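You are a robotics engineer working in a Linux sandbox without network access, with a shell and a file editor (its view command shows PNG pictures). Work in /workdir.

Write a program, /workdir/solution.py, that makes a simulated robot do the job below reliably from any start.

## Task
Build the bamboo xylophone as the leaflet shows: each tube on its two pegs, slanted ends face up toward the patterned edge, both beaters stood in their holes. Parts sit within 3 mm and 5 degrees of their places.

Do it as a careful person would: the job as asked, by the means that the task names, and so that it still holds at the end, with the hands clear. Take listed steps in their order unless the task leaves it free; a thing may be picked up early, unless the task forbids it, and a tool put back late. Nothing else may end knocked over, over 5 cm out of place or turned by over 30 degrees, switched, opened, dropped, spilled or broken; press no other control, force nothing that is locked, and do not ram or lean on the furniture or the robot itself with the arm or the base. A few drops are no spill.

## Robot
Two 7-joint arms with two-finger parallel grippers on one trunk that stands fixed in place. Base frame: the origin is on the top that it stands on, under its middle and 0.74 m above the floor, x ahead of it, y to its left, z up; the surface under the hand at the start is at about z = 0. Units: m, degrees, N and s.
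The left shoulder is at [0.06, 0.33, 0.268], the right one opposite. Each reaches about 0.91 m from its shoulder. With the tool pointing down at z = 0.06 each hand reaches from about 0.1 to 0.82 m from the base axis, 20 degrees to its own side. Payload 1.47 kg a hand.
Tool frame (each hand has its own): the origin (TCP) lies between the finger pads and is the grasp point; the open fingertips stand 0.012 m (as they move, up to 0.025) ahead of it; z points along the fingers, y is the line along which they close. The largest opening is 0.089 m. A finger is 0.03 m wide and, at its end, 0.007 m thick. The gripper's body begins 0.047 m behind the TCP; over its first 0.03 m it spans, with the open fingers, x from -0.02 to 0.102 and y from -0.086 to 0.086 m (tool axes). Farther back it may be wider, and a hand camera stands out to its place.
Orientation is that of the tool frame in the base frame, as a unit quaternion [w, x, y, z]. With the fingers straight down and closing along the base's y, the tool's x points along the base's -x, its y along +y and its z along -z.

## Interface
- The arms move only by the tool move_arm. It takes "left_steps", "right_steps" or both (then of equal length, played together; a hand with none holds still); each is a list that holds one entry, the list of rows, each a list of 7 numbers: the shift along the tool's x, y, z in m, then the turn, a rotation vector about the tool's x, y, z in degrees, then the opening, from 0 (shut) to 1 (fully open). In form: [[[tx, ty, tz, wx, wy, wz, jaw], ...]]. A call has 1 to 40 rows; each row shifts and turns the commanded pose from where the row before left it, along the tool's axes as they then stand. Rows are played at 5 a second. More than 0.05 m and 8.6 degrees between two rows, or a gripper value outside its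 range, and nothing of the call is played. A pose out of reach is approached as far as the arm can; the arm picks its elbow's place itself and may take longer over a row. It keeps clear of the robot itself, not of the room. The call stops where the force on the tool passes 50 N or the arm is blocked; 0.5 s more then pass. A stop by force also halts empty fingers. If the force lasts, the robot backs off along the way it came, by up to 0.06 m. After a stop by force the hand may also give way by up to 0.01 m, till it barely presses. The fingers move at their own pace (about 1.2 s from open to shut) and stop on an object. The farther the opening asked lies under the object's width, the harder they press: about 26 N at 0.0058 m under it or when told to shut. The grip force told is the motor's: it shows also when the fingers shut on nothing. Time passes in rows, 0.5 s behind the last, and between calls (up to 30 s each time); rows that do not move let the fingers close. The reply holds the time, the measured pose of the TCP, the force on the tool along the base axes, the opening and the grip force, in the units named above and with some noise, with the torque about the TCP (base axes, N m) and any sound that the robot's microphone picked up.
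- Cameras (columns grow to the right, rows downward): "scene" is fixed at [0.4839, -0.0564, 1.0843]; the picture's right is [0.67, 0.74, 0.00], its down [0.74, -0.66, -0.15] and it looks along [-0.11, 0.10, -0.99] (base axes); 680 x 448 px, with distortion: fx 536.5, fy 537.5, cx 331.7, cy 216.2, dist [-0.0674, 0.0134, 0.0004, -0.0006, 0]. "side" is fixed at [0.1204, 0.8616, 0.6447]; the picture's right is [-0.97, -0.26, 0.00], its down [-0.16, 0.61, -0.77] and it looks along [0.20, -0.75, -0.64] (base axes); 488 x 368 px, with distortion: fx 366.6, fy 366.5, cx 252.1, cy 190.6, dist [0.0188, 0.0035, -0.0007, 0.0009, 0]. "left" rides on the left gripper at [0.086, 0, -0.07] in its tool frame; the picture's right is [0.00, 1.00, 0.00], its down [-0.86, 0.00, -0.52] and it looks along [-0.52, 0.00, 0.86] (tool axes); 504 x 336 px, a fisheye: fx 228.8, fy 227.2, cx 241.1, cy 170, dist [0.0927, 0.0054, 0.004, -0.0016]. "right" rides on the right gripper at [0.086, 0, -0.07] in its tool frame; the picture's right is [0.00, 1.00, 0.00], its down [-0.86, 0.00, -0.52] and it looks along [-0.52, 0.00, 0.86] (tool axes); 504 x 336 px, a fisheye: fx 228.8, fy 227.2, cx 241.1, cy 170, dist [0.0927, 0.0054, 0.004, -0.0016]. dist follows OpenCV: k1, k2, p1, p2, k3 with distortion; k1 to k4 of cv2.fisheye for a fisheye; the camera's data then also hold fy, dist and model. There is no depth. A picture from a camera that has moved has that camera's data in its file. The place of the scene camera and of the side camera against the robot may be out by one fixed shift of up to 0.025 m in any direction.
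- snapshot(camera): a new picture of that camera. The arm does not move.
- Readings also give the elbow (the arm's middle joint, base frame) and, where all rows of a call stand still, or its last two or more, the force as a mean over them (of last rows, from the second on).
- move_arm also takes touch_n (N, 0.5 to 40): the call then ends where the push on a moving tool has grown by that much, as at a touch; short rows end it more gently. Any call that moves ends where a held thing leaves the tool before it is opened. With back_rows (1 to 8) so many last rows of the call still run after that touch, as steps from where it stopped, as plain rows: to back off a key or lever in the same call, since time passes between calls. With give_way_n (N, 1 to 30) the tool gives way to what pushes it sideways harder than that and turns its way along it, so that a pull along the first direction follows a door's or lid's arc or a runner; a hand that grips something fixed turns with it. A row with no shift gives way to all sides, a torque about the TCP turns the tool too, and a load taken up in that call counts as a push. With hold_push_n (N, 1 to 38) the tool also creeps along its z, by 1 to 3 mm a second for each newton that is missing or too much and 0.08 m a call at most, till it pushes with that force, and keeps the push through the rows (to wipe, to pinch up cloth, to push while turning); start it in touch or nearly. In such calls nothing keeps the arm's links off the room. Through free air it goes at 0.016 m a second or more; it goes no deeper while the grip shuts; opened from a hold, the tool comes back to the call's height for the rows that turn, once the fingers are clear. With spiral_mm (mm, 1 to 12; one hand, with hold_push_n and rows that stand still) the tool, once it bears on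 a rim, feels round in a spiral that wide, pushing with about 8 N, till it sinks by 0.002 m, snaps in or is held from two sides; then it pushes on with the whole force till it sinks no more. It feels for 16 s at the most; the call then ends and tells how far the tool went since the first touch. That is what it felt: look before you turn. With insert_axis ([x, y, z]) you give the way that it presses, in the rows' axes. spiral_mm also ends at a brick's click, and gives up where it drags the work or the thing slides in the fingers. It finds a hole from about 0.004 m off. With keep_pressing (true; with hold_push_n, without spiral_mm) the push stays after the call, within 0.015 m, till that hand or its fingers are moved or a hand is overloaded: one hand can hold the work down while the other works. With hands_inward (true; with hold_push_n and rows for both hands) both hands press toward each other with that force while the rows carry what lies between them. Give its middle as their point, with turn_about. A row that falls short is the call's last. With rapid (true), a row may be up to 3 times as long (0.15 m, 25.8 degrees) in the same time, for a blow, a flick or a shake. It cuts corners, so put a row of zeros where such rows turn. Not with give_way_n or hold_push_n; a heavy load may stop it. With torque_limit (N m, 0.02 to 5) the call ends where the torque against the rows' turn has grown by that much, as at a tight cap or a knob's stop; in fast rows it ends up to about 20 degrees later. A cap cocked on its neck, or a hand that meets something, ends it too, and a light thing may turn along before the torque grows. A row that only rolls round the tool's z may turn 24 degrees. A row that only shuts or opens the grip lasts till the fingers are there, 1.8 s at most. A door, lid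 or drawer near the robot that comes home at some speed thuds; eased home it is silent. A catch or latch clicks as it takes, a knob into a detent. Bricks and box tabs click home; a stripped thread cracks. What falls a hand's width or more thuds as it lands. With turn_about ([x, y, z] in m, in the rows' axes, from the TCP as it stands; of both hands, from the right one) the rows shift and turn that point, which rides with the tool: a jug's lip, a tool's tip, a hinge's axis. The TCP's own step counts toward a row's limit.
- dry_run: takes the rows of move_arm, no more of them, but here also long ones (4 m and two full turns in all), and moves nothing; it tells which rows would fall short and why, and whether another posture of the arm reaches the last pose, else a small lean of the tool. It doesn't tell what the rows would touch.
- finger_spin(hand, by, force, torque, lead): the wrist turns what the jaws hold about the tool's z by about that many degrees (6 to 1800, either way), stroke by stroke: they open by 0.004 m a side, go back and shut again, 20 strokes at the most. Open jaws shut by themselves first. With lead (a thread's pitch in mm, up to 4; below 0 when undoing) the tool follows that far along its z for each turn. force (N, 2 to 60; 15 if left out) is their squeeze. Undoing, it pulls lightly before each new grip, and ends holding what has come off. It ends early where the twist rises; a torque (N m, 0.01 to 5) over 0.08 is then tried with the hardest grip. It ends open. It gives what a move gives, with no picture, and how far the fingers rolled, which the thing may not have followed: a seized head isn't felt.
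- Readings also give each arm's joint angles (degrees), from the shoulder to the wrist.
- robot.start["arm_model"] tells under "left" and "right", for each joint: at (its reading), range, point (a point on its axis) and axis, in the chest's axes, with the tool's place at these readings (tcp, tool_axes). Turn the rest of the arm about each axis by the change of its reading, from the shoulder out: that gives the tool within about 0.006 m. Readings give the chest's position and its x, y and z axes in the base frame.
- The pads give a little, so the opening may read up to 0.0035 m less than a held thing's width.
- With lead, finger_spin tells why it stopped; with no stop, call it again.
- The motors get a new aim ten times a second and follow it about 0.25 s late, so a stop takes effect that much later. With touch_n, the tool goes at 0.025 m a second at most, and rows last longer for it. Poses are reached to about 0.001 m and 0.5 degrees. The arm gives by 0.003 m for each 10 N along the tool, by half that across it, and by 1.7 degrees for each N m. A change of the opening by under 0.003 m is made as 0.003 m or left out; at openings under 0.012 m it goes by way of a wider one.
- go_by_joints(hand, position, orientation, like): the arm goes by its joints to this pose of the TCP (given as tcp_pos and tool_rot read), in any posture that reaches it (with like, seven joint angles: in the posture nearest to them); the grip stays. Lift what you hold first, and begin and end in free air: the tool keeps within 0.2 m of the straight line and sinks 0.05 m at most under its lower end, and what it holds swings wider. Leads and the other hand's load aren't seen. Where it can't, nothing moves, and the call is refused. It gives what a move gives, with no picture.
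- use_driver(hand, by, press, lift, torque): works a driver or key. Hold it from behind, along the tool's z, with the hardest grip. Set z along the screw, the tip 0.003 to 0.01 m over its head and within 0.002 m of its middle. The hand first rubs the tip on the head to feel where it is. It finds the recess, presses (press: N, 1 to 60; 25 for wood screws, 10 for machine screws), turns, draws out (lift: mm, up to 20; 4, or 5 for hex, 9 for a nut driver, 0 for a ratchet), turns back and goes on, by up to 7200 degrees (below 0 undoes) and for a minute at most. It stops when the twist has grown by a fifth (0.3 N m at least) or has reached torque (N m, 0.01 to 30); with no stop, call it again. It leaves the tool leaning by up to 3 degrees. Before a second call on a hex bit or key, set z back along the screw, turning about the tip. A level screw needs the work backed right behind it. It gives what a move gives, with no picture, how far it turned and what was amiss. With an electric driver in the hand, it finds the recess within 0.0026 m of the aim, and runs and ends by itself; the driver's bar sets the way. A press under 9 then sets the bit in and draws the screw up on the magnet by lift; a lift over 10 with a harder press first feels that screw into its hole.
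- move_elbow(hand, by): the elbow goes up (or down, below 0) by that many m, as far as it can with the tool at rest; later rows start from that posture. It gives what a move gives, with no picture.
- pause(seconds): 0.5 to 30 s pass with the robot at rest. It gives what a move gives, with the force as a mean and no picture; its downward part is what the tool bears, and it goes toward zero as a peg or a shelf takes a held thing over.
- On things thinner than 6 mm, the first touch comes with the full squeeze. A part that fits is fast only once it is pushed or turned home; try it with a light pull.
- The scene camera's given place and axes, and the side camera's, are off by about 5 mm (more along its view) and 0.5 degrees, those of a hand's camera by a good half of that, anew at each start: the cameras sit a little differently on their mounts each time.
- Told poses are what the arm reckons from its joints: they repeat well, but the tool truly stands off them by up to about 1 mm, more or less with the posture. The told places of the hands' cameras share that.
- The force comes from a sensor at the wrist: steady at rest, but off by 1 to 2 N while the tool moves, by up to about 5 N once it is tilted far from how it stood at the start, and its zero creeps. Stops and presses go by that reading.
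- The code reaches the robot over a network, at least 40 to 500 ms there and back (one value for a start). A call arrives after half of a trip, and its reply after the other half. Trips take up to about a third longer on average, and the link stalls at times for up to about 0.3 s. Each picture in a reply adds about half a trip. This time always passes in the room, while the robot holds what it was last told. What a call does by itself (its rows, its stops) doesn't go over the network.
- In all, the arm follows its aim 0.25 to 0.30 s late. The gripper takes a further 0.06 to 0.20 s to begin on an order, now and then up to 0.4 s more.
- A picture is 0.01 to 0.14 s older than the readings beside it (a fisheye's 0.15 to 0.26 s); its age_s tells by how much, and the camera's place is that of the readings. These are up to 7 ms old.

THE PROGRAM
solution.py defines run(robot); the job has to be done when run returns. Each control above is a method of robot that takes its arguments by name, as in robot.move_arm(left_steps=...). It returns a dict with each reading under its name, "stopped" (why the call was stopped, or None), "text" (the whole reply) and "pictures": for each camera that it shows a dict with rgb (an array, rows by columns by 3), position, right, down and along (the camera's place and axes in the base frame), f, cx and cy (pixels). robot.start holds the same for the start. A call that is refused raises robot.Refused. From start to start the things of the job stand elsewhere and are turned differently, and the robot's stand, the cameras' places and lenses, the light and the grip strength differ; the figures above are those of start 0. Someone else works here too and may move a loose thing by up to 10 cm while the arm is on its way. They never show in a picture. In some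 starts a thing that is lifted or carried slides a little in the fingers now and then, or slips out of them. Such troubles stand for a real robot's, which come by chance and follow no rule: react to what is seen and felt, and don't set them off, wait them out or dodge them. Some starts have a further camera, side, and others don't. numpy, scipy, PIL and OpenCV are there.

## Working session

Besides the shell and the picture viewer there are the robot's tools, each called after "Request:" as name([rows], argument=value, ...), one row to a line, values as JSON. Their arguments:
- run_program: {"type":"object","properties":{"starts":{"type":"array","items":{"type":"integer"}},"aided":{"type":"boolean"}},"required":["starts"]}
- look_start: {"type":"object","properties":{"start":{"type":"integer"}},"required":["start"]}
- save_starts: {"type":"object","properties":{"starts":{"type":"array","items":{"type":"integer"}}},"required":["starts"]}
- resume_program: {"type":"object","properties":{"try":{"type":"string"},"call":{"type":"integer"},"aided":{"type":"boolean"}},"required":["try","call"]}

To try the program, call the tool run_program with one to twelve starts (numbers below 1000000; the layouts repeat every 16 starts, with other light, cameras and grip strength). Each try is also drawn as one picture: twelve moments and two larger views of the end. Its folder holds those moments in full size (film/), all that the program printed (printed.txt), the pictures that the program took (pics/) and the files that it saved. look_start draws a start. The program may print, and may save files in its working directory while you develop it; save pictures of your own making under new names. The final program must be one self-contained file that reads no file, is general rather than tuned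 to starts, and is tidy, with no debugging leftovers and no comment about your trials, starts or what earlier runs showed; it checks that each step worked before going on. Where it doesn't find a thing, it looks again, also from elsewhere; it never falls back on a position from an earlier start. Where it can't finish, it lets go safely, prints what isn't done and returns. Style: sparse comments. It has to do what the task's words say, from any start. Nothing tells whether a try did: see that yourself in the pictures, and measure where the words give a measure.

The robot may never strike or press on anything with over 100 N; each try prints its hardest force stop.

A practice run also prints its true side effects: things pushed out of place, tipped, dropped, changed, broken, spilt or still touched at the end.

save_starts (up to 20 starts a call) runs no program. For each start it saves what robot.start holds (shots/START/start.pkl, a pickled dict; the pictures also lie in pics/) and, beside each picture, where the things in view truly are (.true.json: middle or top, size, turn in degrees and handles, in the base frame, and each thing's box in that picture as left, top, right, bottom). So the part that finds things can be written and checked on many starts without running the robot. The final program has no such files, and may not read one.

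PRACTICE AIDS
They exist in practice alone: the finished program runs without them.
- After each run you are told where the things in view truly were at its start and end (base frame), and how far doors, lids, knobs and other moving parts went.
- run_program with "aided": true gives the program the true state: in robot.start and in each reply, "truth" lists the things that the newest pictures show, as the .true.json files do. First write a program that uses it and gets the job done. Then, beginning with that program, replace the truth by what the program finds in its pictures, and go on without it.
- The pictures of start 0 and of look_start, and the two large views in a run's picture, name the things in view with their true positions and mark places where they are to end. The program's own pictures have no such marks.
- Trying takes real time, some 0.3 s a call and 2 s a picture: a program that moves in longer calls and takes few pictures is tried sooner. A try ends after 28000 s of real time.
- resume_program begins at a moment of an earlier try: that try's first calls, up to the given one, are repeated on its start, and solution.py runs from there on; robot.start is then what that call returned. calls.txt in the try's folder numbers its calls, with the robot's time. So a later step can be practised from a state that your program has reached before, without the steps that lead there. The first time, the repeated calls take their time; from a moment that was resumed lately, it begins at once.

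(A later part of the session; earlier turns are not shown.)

View /workdir/v/o.png

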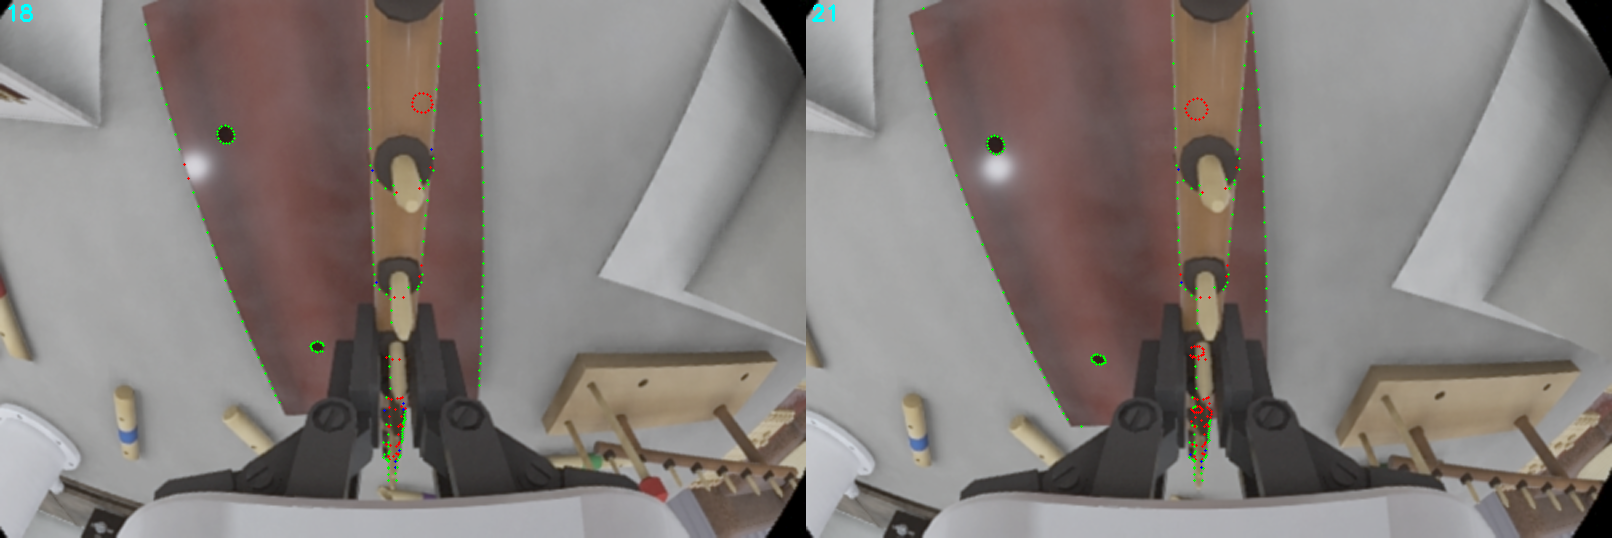

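```bash
cd /workdir && ls && wc -l p*.py && cat p1_geom.py
```

```text
b1.py
b2.py
b3.py
b4.py
c1.py
devlib.py
dv.py
e1.py
e10.py
e11.py
e12.py
e13.py
e14.py
e2.py
e3.py
e4.py
e5.py
e6.py
e7.py
e8.py
e9.py
ed.py
fit0.py
fix5r.npy
fix5r2.npy
geo.py
kin.py
l1.py
lay.py
mk.sh
p1_geom.py
p2_vision.py
p3_motion.py
p4_job.py
p5_dev.py
pics
pt.py
pv.py
runs
shots
solution.py
start0
sv.py
t1.py
t2.py
t3.py
truth.py
v
zm.py
  275 p1_geom.py
  330 p2_vision.py
  257 p3_motion.py
  434 p4_job.py
   31 p5_dev.py
   42 pt.py
    9 pv.py
 1378 total
"""Builds the bamboo xylophone: two trestles, eight tubes and two beaters, guided by the hand cameras."""
from itertools import islice, product

import cv2
import numpy as np
from numpy.linalg import inv, norm
from scipy.spatial import cKDTree
from scipy.spatial.transform import Rotation

# Lengths are in m and angles in degrees; a pose is a 4 x 4 matrix.
X, Y, Z = np.eye(3)


def unit(v):
    return v / np.maximum(norm(v, axis=-1, keepdims=True), 1e-12)


def dot(a, b):
    return (a * b).sum(-1)


def shift(v):
    pose = np.eye(4)
    pose[:3, 3] = v
    return pose


def turn(vector):
    pose = np.eye(4)
    pose[:3, :3] = Rotation.from_rotvec(vector, degrees=True).as_matrix()
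    return pose


def frame(origin, x, z):
    z = unit(z)
    y = unit(np.cross(z, x))
    pose = shift(origin)
    pose[:3, :3] = np.c_[np.cross(y, z), y, z]
    return pose


def apply(pose, points):
    return np.asarray(points) @ pose[:3, :3].T + pose[:3, 3]


def rotvec(pose):
    return Rotation.from_matrix(pose[:3, :3]).as_rotvec(degrees=True)


def heading(pose):
    """The turn about the vertical, read from the x axis or, if that stands upright, from the y axis."""
    if abs(pose[2, 0]) < 0.9:
        return np.degrees(np.arctan2(pose[1, 0], pose[0, 0]))
    return np.degrees(np.arctan2(-pose[0, 1], pose[1, 1]))


def tilt(pose):
    return np.degrees(np.arccos(np.clip(pose[2, 2], -1, 1)))


def wrap(angle):
    return (angle + 180) % 360 - 180


def gap(a, b):
    return norm(a[:3, 3] - b[:3, 3]), norm(rotvec(inv(a) @ b))


def grid(*axes):
    return np.stack(np.meshgrid(*axes, indexing='ij'), -1).reshape(-1, len(axes)).astype(float)


def between(a, b, step):
    count = max(int(np.ceil(norm(np.subtract(b, a)) / step)), 1)
    return np.array(a) + (np.arange(count)[:, None] + 0.5) / count * np.subtract(b, a)


def downward(position, yaw, pitch=0):
    """A tool pose with the fingers down and the camera on the side that yaw points away from."""
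    return shift(position) @ turn(Z * yaw) @ turn(Y * (180 - pitch))


# ---------------------------------------------------------------- the parts

# Against the table's grey: log brightness, log red / green, log green / blue, and their spreads.
COLOURS = {
    'pink': (0.24, 0.34, -0.21, 0.35, 0.13, 0.11), 'purple': (-0.30, 0.34, -0.69, 0.4, 0.14, 0.17),
    'blue': (-0.34, -0.42, -0.58, 0.4, 0.16, 0.16), 'teal': (-0.32, -0.76, -0.08, 0.4, 0.22, 0.12),
    'green': (-0.39, -0.57, 0.43, 0.4, 0.18, 0.16), 'yellow': (0.09, 0.09, 0.80, 0.35, 0.11, 0.17),
    'orange': (-0.21, 0.48, 0.56, 0.35, 0.11, 0.14), 'red': (-0.50, 0.97, 0.03, 0.4, 0.2, 0.12),
    'bamboo': (0.05, 0.10, 0.27, 0.28, 0.08, 0.09), 'rail': (-0.65, 0.24, 0.21, 0.3, 0.1, 0.1),
    'board': (-0.62, 0.28, -0.01, 0.28, 0.16, 0.07), 'dark': (-1.25, 0.04, 0.05, 0.35, 0.1, 0.12),
    'grey': (-0.05, 0.0, 0.0, 0.35, 0.06, 0.06), 'hole': (-1.7, 0.1, 0.15, 0.55, 0.5, 0.5)}
NAMES = list(COLOURS)
PALETTE = np.array(list(COLOURS.values()))

TUBE_RADIUS, BORE = 0.009, 0.0065
SLANT, SLANT_START = 1.2, -0.0065
BOARD_TOP = 0.018
LEG_HOLES = [[(-0.06955, side * 0.03135), (0.06955, side * 0.04778)] for side in (1, -1)]
BEATER_HOLES = [(-0.127, 0.025), (-0.127, -0.025)]
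PEG_X = (np.arange(8) - 3.5) * 0.0282
PEG_TIP = 0.077 + 0.008 * np.arange(8)
CUSHION = 0.0564 + 0.008 * np.arange(8)
RAIL = 0.0763
TRESTLE_FOOT = 0.006
BEATER_FOOT, BEATER_HEAD = 0.004, 0.115
LEAFLET_TOP = np.array([0, 0.054, 0.263])


class Shape:
    """A part's model: outlines to fit, coloured spots to search for, and balls to keep clear of."""

    def __init__(self, centre):
        self.centre = np.array(centre, float)
        self.rods, self.marks, self.spots, self.balls = np.zeros((0, 8)), np.zeros((0, 17)), np.zeros((0, 5)), np.zeros((0, 4))
        self.rests = [np.eye(4)]

    def add(self, table, *columns):
        count = len(columns[0])
        columns = [np.broadcast_to(c, (count, 3) if np.ndim(c) else (count, 1)) for c in columns]
        setattr(self, table, np.vstack([getattr(self, table), np.hstack(columns)]))

    def spot(self, points, colour, weight):
        self.add('spots', np.reshape(points, (-1, 3)), NAMES.index(colour), weight / (np.size(points) / 3))

    def mark(self, points, along, out, colour, face, other=0 * Z, group=0):
        """An edge with the colour inside it. It shows where just one of its two faces does."""
        self.add('marks', points, along, out, face, other, NAMES.index(colour), group)

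    def rod(self, a, b, radius, colour):
        self.add('rods', [a], b, radius, NAMES.index(colour))
        self.add('balls', between(a, b, max(radius, 0.006)), radius)

    def rim(self, centre, axis, radius, colour, kind, count=16, group=0):
        angle = (np.arange(count)[:, None] + 0.5) * 2 * np.pi / count
        side = unit(np.cross(axis, Y))
        radial = np.cos(angle) * side + np.sin(angle) * np.cross(axis, side)
        out, face, other = {'hole': (radial, axis, 0 * Z), 'paint': (axis, radial, 0 * Z),
                            'end': (axis + radial, axis, radial)}[kind]
        self.mark(centre + radius * radial, np.cross(axis, radial), out, colour, face, other, group)

    def slab(self, half_x, half_y, colour):
        for out, along, far, half in ((X, Y, half_x, half_y), (Y, X, half_y, half_x)):
            for side in (1, -1):
                middle = side * far * out + BOARD_TOP * Z
                edge = between(middle - (half - 0.005) * along, middle + (half - 0.005) * along, 0.008)
                self.mark(edge, along, side * out, colour, Z, side * out)
                self.spot(edge[::3] - side * 0.007 * out, colour, 0.15)
                self.spot(edge[::3] + side * 0.022 * out, colour, -0.2)
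        self.spot(grid(np.linspace(-0.7, 0.7, 5) * half_x, [-half_y / 2, 0, half_y / 2], [BOARD_TOP]), colour, 0.4)
        self.add('balls', grid(*[np.linspace(0.008 - h, h - 0.008, int(h / 0.007)) for h in (half_x, half_y)], [0.009]), 0.009)


def board_shape():
    shape = Shape(BOARD_TOP * Z)
    shape.slab(0.14, 0.075, 'board')
    for hole, radius in zip(LEG_HOLES[0] + LEG_HOLES[1] + BEATER_HOLES, [0.0046] * 4 + [0.0037] * 2):
        shape.rim(np.r_[hole, BOARD_TOP], Z, radius, 'hole', 'hole', group=1)
    shape.seed = 'board', BOARD_TOP * Z, 0.02
    return shape


def stand_shape():
    shape = Shape(BOARD_TOP * Z)
    shape.slab(0.125, 0.0425, 'bamboo')
    shape.seed = 'bamboo', BOARD_TOP * Z, 0.015
    return shape


def trestle_shape():
    """x runs from the low end to the high one; z = 0 is the table when the trestle is seated."""
    shape = Shape(RAIL * Z)
    slope = X + Z * 8 / 28.2
    ends = RAIL * Z - 0.1078 * slope, RAIL * Z + 0.1078 * slope
    shape.rod(*ends, 0.0058, 'rail')
    for end, side in zip(ends, (-1, 1)):
        shape.rim(end, unit(side * slope), 0.0058, 'rail', 'end', 12)
    for x in (-0.07, 0.07):
        shape.rod((x, 0, BOARD_TOP + 0.004), RAIL * Z + x * slope - 0.008 * Z, 0.0063, 'rail')
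        shape.add('balls', [(x, 0, TRESTLE_FOOT + 0.004), (x, 0, BOARD_TOP)], 0.004)
        shape.spot(between((x, 0, 0.025), RAIL * Z + x * slope, 0.02), 'rail', 0.05)
    for x, top, tip in zip(PEG_X, CUSHION, PEG_TIP):
        shape.rod((x, 0, top + 0.002), (x, 0, tip - 0.003), 0.002, 'bamboo')
        shape.rim(np.array([x, 0, top]), Z, 0.0053, 'dark', 'end', 16, group=1)
        shape.spot([x, 0, top - 0.002], 'dark', 0.03)
        shape.spot([x, 0, tip - 0.008], 'bamboo', 0.02)
    middle = between(*ends, 0.01)
    shape.spot(middle, 'rail', 0.7)
    shape.spot(np.vstack([middle[::2] + 0.014 * Y, middle[::2] - 0.014 * Y]), 'rail', -0.5)
    shape.spot([ends[0] - 0.012 * slope, ends[1] + 0.012 * slope], 'rail', -0.1)
    shape.seed = 'rail', RAIL * Z, 0.006
    shape.feet = grid([-0.07, 0.07], [0], [TRESTLE_FOOT])
    return shape


def beater_shape():
    shape = Shape(BEATER_HEAD * Z)
    shape.rod(BEATER_FOOT * Z, (BEATER_HEAD - 0.007) * Z, 0.00275, 'bamboo')
    shape.rod((BEATER_HEAD - 0.006) * Z, (BEATER_HEAD + 0.006) * Z, 0.008, 'red')
    for side in (1, -1):
        shape.rim((BEATER_HEAD + side * 0.007) * Z, side * Z, 0.008, 'red', 'end', 24, group=1)
    shape.rim(BEATER_FOOT * Z, -Z, 0.00275, 'bamboo', 'end', 12, group=2)
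    shape.spot(grid([-0.003, 0.003], [-0.003, 0.003], [BEATER_HEAD]), 'red', 0.8)
    shape.spot(grid([-0.015, 0.015], [-0.015, 0.015], [BEATER_HEAD]), 'red', -1)
    shape.spot(between(0.025 * Z, 0.095 * Z, 0.012), 'bamboo', 0.2)
    shape.seed = 'red', BEATER_HEAD * Z, 0.003
    shape.feet = np.array([BEATER_FOOT * Z])
    return shape


def tube_shape(index):
    """x points to the slanted end and z to the side that its cut faces."""
    shape = Shape(0 * Z)
    colour, r, band = NAMES[index], TUBE_RADIUS, 0.013
    half = shape.half = 0.055 + 0.006 * index
    shape.holes = np.array([X, -X]) * (0.0281 + 0.00328 * index)
    shape.rod(-half * X, -band * X, r, 'bamboo')
    shape.rod(-band * X, band * X, r, colour)
    shape.rod(band * X, (half - 0.016) * X, r, 'bamboo')
    shape.add('balls', [(half - 0.008) * X], r)
    for side in (1, -1):
        shape.rim(side * band * X, side * X, r, colour, 'paint', 24)
    shape.rim(-half * X, -X, r, 'bamboo', 'end', 24, group=2)

    angle = (np.arange(16) + 0.5) * np.pi / 8
    c, s = np.cos(angle), np.sin(angle)
    for hole, side in product(shape.holes, (1, -1)):
        z = side * np.sqrt(r ** 2 - (0.0026 * s) ** 2)
        shape.mark(hole + np.c_[0.0026 * c, 0.0026 * s, z], np.c_[-s, c, 0 * c], np.c_[c, s, 0 * c], 'hole', side * Z, group=1)

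    angle = (np.arange(32) + 0.5) * np.pi / 16
    radial = np.c_[0 * angle, np.cos(angle), np.sin(angle)]
    cut = np.where(radial[:, 2:] * r > SLANT_START, unit(X + SLANT * Z), X)
    edge = r * radial + X * (half - SLANT * np.maximum(r * radial[:, 2:] - SLANT_START, 0))
    shape.mark(edge, np.cross(cut, radial), cut + radial, 'bamboo', cut, radial, group=2)
    cut, radial = cut[radial[:, 2] > 0.2], radial[radial[:, 2] > 0.2]
    edge = BORE * radial + X * (half - SLANT * (BORE * radial[:, 2:] - SLANT_START))
    shape.mark(edge, np.cross(cut, radial), radial - SLANT * X * radial[:, 2:], 'hole', cut, group=2)

    body = np.vstack([between(side * 0.018 * X, side * (half - 0.012) * X, 0.012) for side in (1, -1)])
    shape.spot(grid([-0.009, 0, 0.009], [-0.005, 0.005], [0.003]), colour, 0.5)
    shape.spot(np.vstack([body + 0.005 * Y, body - 0.005 * Y]), 'bamboo', 0.5)
    shape.spot(grid([-0.019, 0.019], [0], [0.003]), colour, -0.3)
    shape.spot(grid([0], [-0.014, 0.014], [0]), colour, -0.3)
    shape.spot(np.vstack([body + 0.014 * Y, body - 0.014 * Y]), 'bamboo', -0.3)
    shape.rests = [shift(r * Z)]
    shape.seed = colour, 0 * Z, 0.004
    shape.feet = shape.holes - r * Z
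    return shape


def leaflet_shape():
    """A sheet that leans on two struts. It is only an obstacle."""
    shape = Shape(0 * Z)
    foot, top, half = -0.0965 * Y, LEAFLET_TOP, 0.21 * X
    for a, b in ((foot - half, foot + half), (top - half, top + half), (foot - half, top - half), (foot + half, top + half)):
        shape.mark(np.linspace(a, b, 16)[1:-1], unit(b - a), 0 * Z, 'grey', 0 * Z)
    for u, v in grid(np.linspace(-1, 1, 22), np.linspace(0, 1, 16)):
        shape.add('balls', [u * half + foot + v * (top - foot)], 0.017)
    for side, y, z in grid([-1, 1], np.arange(-0.08, 0.08, 0.02), np.arange(0, 0.19, 0.02)):
        if z <= min(1.75 * (y + 0.0965), 2.5 * (0.075 - y)):
            shape.add('balls', [(side * 0.125, y, z)], 0.017)
    return shape


def combined(base, members):
    """One shape to search for, made of a base and the parts on it (pairs of shape and pose on the base)."""
    shape = Shape(base.centre)
    shape.seed = base.seed
    shape.spots = np.vstack([base.spots] + [np.c_[apply(pose, s.spots[:, :3]), s.spots[:, 3:]] * (1, 1, 1, 1, 0.3) for s, pose in members])
    shape.spots[:, 4] /= 1 + 0.3 * len(members)
    return shape
```

```bash
cd /workdir && cat p2_vision.py
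```

```text
# ---------------------------------------------------------------- seeing

def segment_gap(a, b, c, d):
    """Least distances between the segments a-b and c-d."""
    u, v, w = b - a, d - c, a - c
    uu, vv, uv, uw, vw = dot(u, u), dot(v, v), dot(u, v), dot(u, w), dot(v, w)
    s = np.clip((uv * vw - vv * uw) / np.maximum(uu * vv - uv ** 2, 1e-14), 0, 1)
    t = np.clip((uv * s + vw) / vv, 0, 1)
    s = np.clip((uv * t - uw) / uu, 0, 1)
    return norm(w + s[..., None] * u - t[..., None] * v, axis=-1)


def fingertip(opening):
    """How far the fingertips stand ahead of the TCP."""
    return np.interp(opening, [0, 0.018, 0.03, 0.05, 0.07, 0.089], [0.0244, 0.0253, 0.0248, 0.0227, 0.0185, 0.012])


def finger_boxes(opening):
    """Fingers and their links in the tool frame, as rows of low and high corner."""
    inner, tip = opening / 2, fingertip(opening)
    boxes = np.array([[[-0.015, inner, tip - 0.009], [0.015, inner + 0.007, tip]],
                      [[-0.015, inner, tip - 0.041], [0.015, inner + 0.0135, tip - 0.009]],
                      [[-0.013, inner, tip - 0.055], [0.013, inner + 0.022, tip - 0.041]],
                      [[-0.013, 0.006, tip - 0.063], [0.013, inner + 0.036, tip - 0.055]],
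                      [[-0.013, 0.006, -0.08], [0.013, min(inner + 0.052, 0.088), tip - 0.063]]])
    return np.vstack([boxes, np.sort(boxes * (1, -1, 1), axis=1)])


def tones(rgb):
    level = np.log((np.maximum(rgb, 0) + 0.08) / 1.08)
    return np.stack([level.mean(-1), level[..., 0] - level[..., 1], level[..., 1] - level[..., 2]], -1)


def misfit(tone, colour):
    return (((tone - PALETTE[colour, :3]) / PALETTE[colour, 3:]) ** 2).sum(-1)


class View:
    """One picture of a hand camera, white balanced on the table."""

    def __init__(self, picture, tool, opening, mount):
        self.lens = {key: np.array(picture[key], float) for key in ('f', 'fy', 'cx', 'cy', 'dist')}
        self.tool, self.opening = tool, opening
        self.remount(mount)
        self.rgb = cv2.GaussianBlur(np.asarray(picture['rgb'], np.float32), (0, 0), 0.6)
        self.rgb /= self.white()
        self.odds = None

    def remount(self, mount):
        self.camera = self.tool @ mount
        self.eye = self.camera[:3, 3]

    def white(self):
        points = grid(np.arange(0.05, 0.5, 0.01), np.arange(-0.6, 0.6, 0.01), [0])
        seen = self.read(self.rgb, points[self.open_to(points)])
        if len(seen) < 50:
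            seen = self.rgb[:200:4, ::4].reshape(-1, 3)
        tone = tones(seen / np.percentile(seen, 75))
        seen = seen[(norm(tone[:, 1:], axis=1) < 0.22) & (tone[:, 0] > -0.7)]
        for width in (0.2, 0.1):
            if len(seen) < 20:
                return np.median(self.rgb, (0, 1))
            white = np.median(seen, 0)
            seen = seen[norm(tones(seen / white) * (0.4, 1, 1), axis=1) < width]
        return white

    def project(self, points):
        x, y, z = np.moveaxis((points - self.eye) @ self.camera[:3, :3], -1, 0)
        r = np.hypot(x, y)
        angle = np.arctan2(r, z)
        scale = angle * np.polyval(np.r_[self.lens['dist'][::-1], 1], np.minimum(angle, 1.4) ** 2) / np.maximum(r, 1e-9)
        return self.lens['f'] * scale * x + self.lens['cx'], self.lens['fy'] * scale * y + self.lens['cy']

    def read(self, image, points):
        u, v = self.project(points)
        u, v = np.clip(u, 0, image.shape[1] - 1.001), np.clip(v, 0, image.shape[0] - 1.001)
        i, j = v.astype(int), u.astype(int)
        a, b = (v - i)[..., None], (u - j)[..., None]
        return (image[i, j] * (1 - b) + image[i, j + 1] * b) * (1 - a) + (image[i + 1, j] * (1 - b) + image[i + 1, j + 1] * b) * a

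    def open_to(self, points):
        """Which points lie in the picture and are not behind the fingers."""
        u, v = self.project(points)
        if not hasattr(self, 'mask'):
            self.mask = np.zeros(self.rgb.shape[:2], np.uint8)
            self.mask[4:-16, 4:-4] = 1
            rows, columns = np.indices(self.mask.shape)
            self.mask[np.hypot(columns - self.lens['cx'], rows - self.lens['cy']) > 1.15 * self.lens['f']] = 0
            for box in finger_boxes(self.opening):
                corners = grid(*box.T)
                edges = np.vstack([corners + t * (corners[k] - corners) for k in range(8) for t in (0, 0.25, 0.5)])
                hull = cv2.convexHull(np.int32(np.c_[self.project(apply(self.tool, edges))].round()))
                cv2.fillConvexPoly(self.mask, hull, 0)
                cv2.polylines(self.mask, [hull], True, 0, 5)
        height, width = self.mask.shape
        return self.mask[np.clip(v, 0, height - 1).astype(int), np.clip(u, 0, width - 1).astype(int)] > 0

    def colours(self):
        """For each pixel, how likely each colour is."""
        if self.odds is None:
            tone = tones(self.rgb)
            odds = np.stack([np.exp(-0.5 * misfit(tone, k)) for k in range(NAMES.index('hole'))], -1)
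            self.odds = np.float32(odds / (odds.sum(-1, keepdims=True) + 0.004))
        return self.odds

    def outline(self, shape, pose, others):
        """Points on the edges that a part shows, with the direction across each, its colour and its group."""
        eye = apply(inv(pose), self.eye)
        point, along, out, face, other = np.split(shape.marks[:, :15], 5, axis=1)
        sight = unit(eye - point)
        shown = (dot(face, sight) > np.where(other.any(1), 0, 0.3)) != (dot(other, sight) > 0)
        rows = [np.c_[point, along, out, shape.marks[:, 15:]][shown]]
        for rod in shape.rods:
            axis, radius = unit(rod[3:6] - rod[:3]), rod[6]
            middle = between(rod[:3], rod[3:6], 0.004)
            across = eye - rod[:3] - dot(eye - rod[:3], axis) * axis
            if norm(across) > 0.2 * norm(eye - middle.mean(0)):
                lean = radius / norm(across)
                for side in (1, -1):
                    out = side * np.cross(axis, unit(across)) * np.sqrt(max(1 - lean ** 2, 0)) + lean * unit(across)
                    rows.append(np.c_[middle + radius * out, np.tile(np.r_[axis, out, rod[7], 0], (len(middle), 1))])
        rows = np.vstack(rows)
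        point, along, out = apply(pose, rows[:, :3]), rows[:, 3:6] @ pose[:3, :3].T, rows[:, 6:9] @ pose[:3, :3].T
        sight = unit(self.eye - point)
        across = np.cross(along, sight)
        shown = self.open_to(point) & (norm(across, axis=1) > 0.3 * norm(along, axis=1))
        for rods, skip, margin in ((placed_rods(shape, pose), 0.012, -0.0015), (others, 0, 0.001)):
            near = (point + skip * sight)[shown, None]
            shown[shown] = (segment_gap(near, self.eye, rods[:, :3], rods[:, 3:6]) > rods[:, 6] + margin).all(1)
        across = unit(across) * np.sign(dot(across, out))[:, None]
        return point[shown], across[shown], rows[shown, 9].astype(int), rows[shown, 10].astype(int)

    def edges(self, point, across, colour, reach):
        """How many pixels outward the edge of that colour lies from each point (NaN if there is none)."""
        pixel = norm(point - self.eye, axis=1) / self.lens['f']
        steps = np.arange(-reach - 2, reach + 2.1, 0.5)
        rgb = self.read(self.rgb, point[:, None] + steps[:, None] * (pixel[:, None] * across)[:, None])
        mix = rgb @ np.array([[0.1, 1, 0], [0.2, -1, 1], [0.05, 0, -1]])
        slope = norm(mix[:, 6:-2] - mix[:, 2:-6], axis=-1)
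        wrong = np.sqrt(misfit(tones(rgb), colour[:, None]))
        inside, outside = np.minimum(wrong[:, :-8], wrong[:, 1:-7]), np.maximum(wrong[:, 8:], wrong[:, 7:-1])
        worth = np.sqrt(slope) * np.clip(outside - inside, 0, 1.5) / (1 + (inside / 2.5) ** 4) / (1 + (steps[4:-4] / reach) ** 2)
        peak = (slope[:, 1:-1] >= slope[:, :-2]) & (slope[:, 1:-1] > slope[:, 2:]) & (slope[:, 1:-1] > 0.025)
        rows, best = np.arange(len(point)), np.argmax(worth[:, 1:-1] * peak, 1) + 1
        a, b, c = slope[rows, best - 1], slope[rows, best], slope[rows, best + 1]
        offset = steps[best + 4] + 0.25 * (a - c) / np.minimum(a - 2 * b + c, -1e-9)
        return np.where(peak[rows, best - 1] & (worth[rows, best] > 0.04), offset, np.nan), pixel


NO_RODS = np.zeros((0, 8))


def placed_rods(shape, pose):
    return np.c_[apply(pose, shape.rods[:, :3]), apply(pose, shape.rods[:, 3:6]), shape.rods[:, 6:]]


def solve(slopes, offsets, spreads, start, noise=0.5):
    """Robust least squares for a step; each unknown already lies `start` from where it is expected."""
    step = np.zeros(len(spreads))
    for width in (4, 2, 1, 0.6, 0.6):
        weight = 1 / (1 + ((offsets - slopes @ step) / width) ** 2) ** 2 / noise ** 2
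        step = np.linalg.solve(slopes.T @ (slopes * weight[:, None]) + np.diag(1 / spreads ** 2),
                               slopes.T @ (weight * offsets) - start / spreads ** 2)
    return step, offsets - slopes @ step


def measure(view, shape, pose, others, reach, pivot):
    """Edge offsets, how they change as the part moves about a pivot and with each colour's bias, and their groups."""
    point, across, colour, group = view.outline(shape, pose, others)
    offset, pixel = view.edges(point, across, colour, reach)
    local, across = apply(inv(pivot), point), across @ pivot[:3, :3]
    slopes = np.c_[across, np.radians(np.cross(local, across))] / pixel[:, None]
    return offset, slopes, np.eye(len(NAMES))[colour], group


def nudged(shape, pose, step):
    return pose @ shift(shape.centre + step[:3]) @ turn(step[3:6]) @ shift(-shape.centre)


def fit(shape, pose, views, spreads, others=NO_RODS, reaches=(9, 5, 3, 2, 2), members=()):
    """The pose at which a part's edges meet those in the pictures, and the share found of each group of edges.

    The spreads (mm and degrees) say how far off the given pose may be. Members are shapes with their poses on the part.
    """
    spreads = np.r_[np.array(spreads[:3]) / 1000, spreads[3:], [0.2] * len(NAMES)]
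    moved, pieces = np.zeros(len(spreads)), [(shape, np.eye(4)), *members]
    for reach in reaches:
        rods, pivot = [placed_rods(piece, pose @ place) for piece, place in pieces], pose @ shift(shape.centre)
        data = [measure(view, piece, pose @ place, np.vstack([others] + rods[:k] + rods[k + 1:]), reach, pivot)
                for view in views for k, (piece, place) in enumerate(pieces)]
        offset, slopes, biases, group = map(np.concatenate, zip(*data))
        found = ~np.isnan(offset)
        step, rest = solve(np.c_[slopes, biases][found], offset[found], spreads, moved)
        moved[:6] += step[:6]
        pose = nudged(shape, pose, step)
    found[found] = abs(rest) < 0.9
    return pose, np.array([found[group == g].sum() / ((group == g).sum() + 3) for g in range(3)])


def likeness(shape, poses, views):
    """How well the colours in the pictures agree with the part at each of these poses."""
    points = shape.spots[:, :3] @ poses[:, :3, :3].transpose(0, 2, 1) + poses[:, None, :3, 3]
    colour, weight = shape.spots[:, 3].astype(int), shape.spots[:, 4]
    total, count = np.zeros(points.shape[:2]), np.full(points.shape[:2], 1e-3)
    for view in views:
        near = view.open_to(points[:, ::5]).any(1)
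        u, v = view.project(points[near])
        odds = view.colours()
        i, j = np.clip(v + 0.5, 0, odds.shape[0] - 1).astype(int), np.clip(u + 0.5, 0, odds.shape[1] - 1).astype(int)
        sure = view.mask[i, j] / dot(points[near] - view.eye, points[near] - view.eye) ** 2
        total[near] += sure * odds[i, j, colour]
        count[near] += sure
    return total / count @ weight


def search(shape, views, area, rests=None, keep=6):
    """The likeliest places of a part within an area (low and high corner), best first, with their scores."""
    colour, anchor, step = shape.seed
    poses = []
    for rest in shape.rests if rests is None else rests:
        seeds = grid(*[np.arange(low, high, step) for low, high in np.transpose(area)], [apply(rest, anchor)[2]])
        votes = np.max([view.read(view.colours()[..., [NAMES.index(colour)]], seeds)[:, 0] * view.open_to(seeds) for view in views], 0)
        seeds = seeds[votes > 0.4]
        base = shift(-apply(rest, anchor)) @ rest
        turns = np.array([turn(Z * yaw) @ base for yaw in range(0, 360, 10)])
        batch = np.tile(turns, (len(seeds), 1, 1))
        batch[:, :3, 3] += np.repeat(seeds, len(turns), 0)
        poses.append(batch)
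    poses = np.concatenate(poses)
    scores = np.concatenate([[]] + [likeness(shape, poses[k:k + 4000], views) for k in range(0, len(poses), 4000)])
    found = []
    while len(found) < keep and scores.max(initial=0) > 0.1:
        pose = poses[np.argmax(scores)]
        scores[norm(poses[:, :3, 3] - pose[:3, 3], axis=1) < 0.025] = 0
        for size in (1, 0.5, 0.5, 0.25):
            middle = apply(pose, anchor)
            trials = np.array([shift(middle + size * step * np.array([x, y, 0])) @ turn(Z * size * 6 * yaw) @ shift(-middle) @ pose
                               for x, y, yaw in product((0, 1, -1), repeat=3)])
            score = likeness(shape, trials, views)
            pose = trials[np.argmax(score)]
        found.append((score.max(), pose))
    return sorted(found, key=lambda item: -item[0])


def calibrate(shape, pose, mount, groups):
    """How a hand camera truly sits on its mount, from views of one flat thing that lies on the table.

    The views of a group differ only in the wrist's roll, so they share the arm's own small error.
    """
    spreads = np.r_[0.01, 0.01, 0.0002, 0.03, 0.03, 5, [0.003] * 3, [0.4] * 3, [0.2] * len(NAMES),
                    np.tile([0.0006] * 3 + [0.1] * 3, len(groups))]
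    moved = np.zeros(len(spreads))
    for reach in (9, 6, 4, 2, 2, 2):
        offsets, rows = [], []
        for k, group in enumerate(groups):
            seen = nudged(shape, pose, moved[-6 * len(groups):][6 * k:])
            for view in group:
                view.remount(mount)
                offset, slopes, biases, _ = measure(view, shape, seen, NO_RODS, reach, seen @ shift(shape.centre))
                relative = inv(view.camera) @ seen @ shift(shape.centre)
                push, twist = slopes[:, :3] @ relative[:3, :3].T, slopes[:, 3:] @ relative[:3, :3].T
                offsets.append(offset)
                rows.append(np.c_[slopes, -push, -twist - np.radians(np.cross(relative[:3, 3], push)), biases,
                                  np.kron(np.eye(len(groups))[k], slopes)])
        offset, rows = np.concatenate(offsets), np.vstack(rows)
        found = ~np.isnan(offset)
        step, rest = solve(rows[found], offset[found], spreads, moved, 0.2)
        step[12:12 + len(NAMES)] = 0
        moved += step
        pose, mount = nudged(shape, pose, step), mount @ shift(step[6:9]) @ turn(step[9:12])
    print('   groups', (moved[-6 * len(groups):].reshape(-1, 6) * ([1000] * 3 + [1] * 3))[-2:].ravel(), np.median(abs(rest)))  #D
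    return mount, pose, (abs(rest) < 0.6).sum() / max(len(offset), 1)


def contrast(shape, poses, views):
    """How sharply the brightness changes across all four edges of a sheet at each of these poses."""
    rotations = poses[:, :3, :3].transpose(0, 2, 1)
    points, along = shape.marks[:, :3] @ rotations + poses[:, None, :3, 3], shape.marks[:, 3:6] @ rotations
    normal = unit(np.cross(along[:, :1], along[:, -1:]))
    total, count = np.zeros(points.shape[:2]), np.full(points.shape[:2], 0.2)
    for view in views:
        level = np.log(view.rgb.mean(-1, keepdims=True) + 0.1)
        seen = view.open_to(points) & (abs(dot(normal, unit(points - view.eye))) > 0.1)
        point, sight = points[seen], points[seen] - view.eye
        step = 2 * norm(sight, axis=1, keepdims=True) / view.lens['f']
        across = step * unit(np.cross(along[seen], sight))
        ahead = np.cross(across, unit(sight))
        change = [abs(view.read(level, point + d) - view.read(level, point - d))[:, 0] for d in (across, ahead)]
        total[seen] += np.clip((change[0] - 2 * change[1]) / 0.1, 0, 1)
        count[seen] += 1
    return ((total / count).reshape(len(poses), 4, -1).mean(2) + 0.02).prod(1) ** 0.25


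def find_leaflets(shape, views):
    """Each long straight line is tried as a leaflet's top edge."""
    poses, cell = [], 0.002
    for view in views:
        span = np.arange(-0.4, 0.4, cell)
        points = grid(span + view.eye[0], span + view.eye[1], [LEAFLET_TOP[2]])
        flat = np.clip(150 * view.read(view.rgb, points).mean(-1), 0, 255).reshape(len(span), -1)
        lines = cv2.createLineSegmentDetector().detect(np.uint8(flat.T))[0]
        for ends in [] if lines is None else lines.reshape(-1, 2, 2) * cell + span[0] + view.eye[:2]:
            ends = np.c_[ends, [LEAFLET_TOP[2]] * 2]
            length = norm(ends[1] - ends[0])
            if 0.07 < length < 0.44 and view.open_to(ends.mean(0)):
                slides = np.arange(length / 2 - 0.22, 0.22 - length / 2, 0.008)
                for side in (1, -1):
                    pose = frame(ends.mean(0), side * (ends[1] - ends[0]), Z)
                    poses += [pose @ shift(slide * X - LEAFLET_TOP) for slide in slides]
    poses, found = np.reshape(poses, (-1, 4, 4)), []
    scores = contrast(shape, poses, views)
    for _ in range(12):
        if scores.max(initial=0) < 0.15:
            break
        pose = poses[np.argmax(scores)]
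        scores[norm((poses - pose)[:, :2].reshape(-1, 8), axis=1) < 0.06] = 0
        for size in (2, 1, 1, 0.5):
            trials = np.array([pose @ shift(size * np.array([0.003 * x, 0.002 * y, 0])) @ turn(Z * size * 0.6 * yaw)
                               for x, y, yaw in product((0, 1, -1), repeat=3)])
            score = contrast(shape, trials, views)
            pose = trials[np.argmax(score)]
        found.append((score.max(), pose))
    leaflets = []
    for score, pose in sorted(found, key=lambda item: -item[0]):
        print('   leaflet', round(score, 2), show(pose))  #D
        if score > 0.6 and all(norm(pose[:3, 3] - other[:3, 3]) > 0.42 for other in leaflets):
            leaflets.append(pose)
    return leaflets
```

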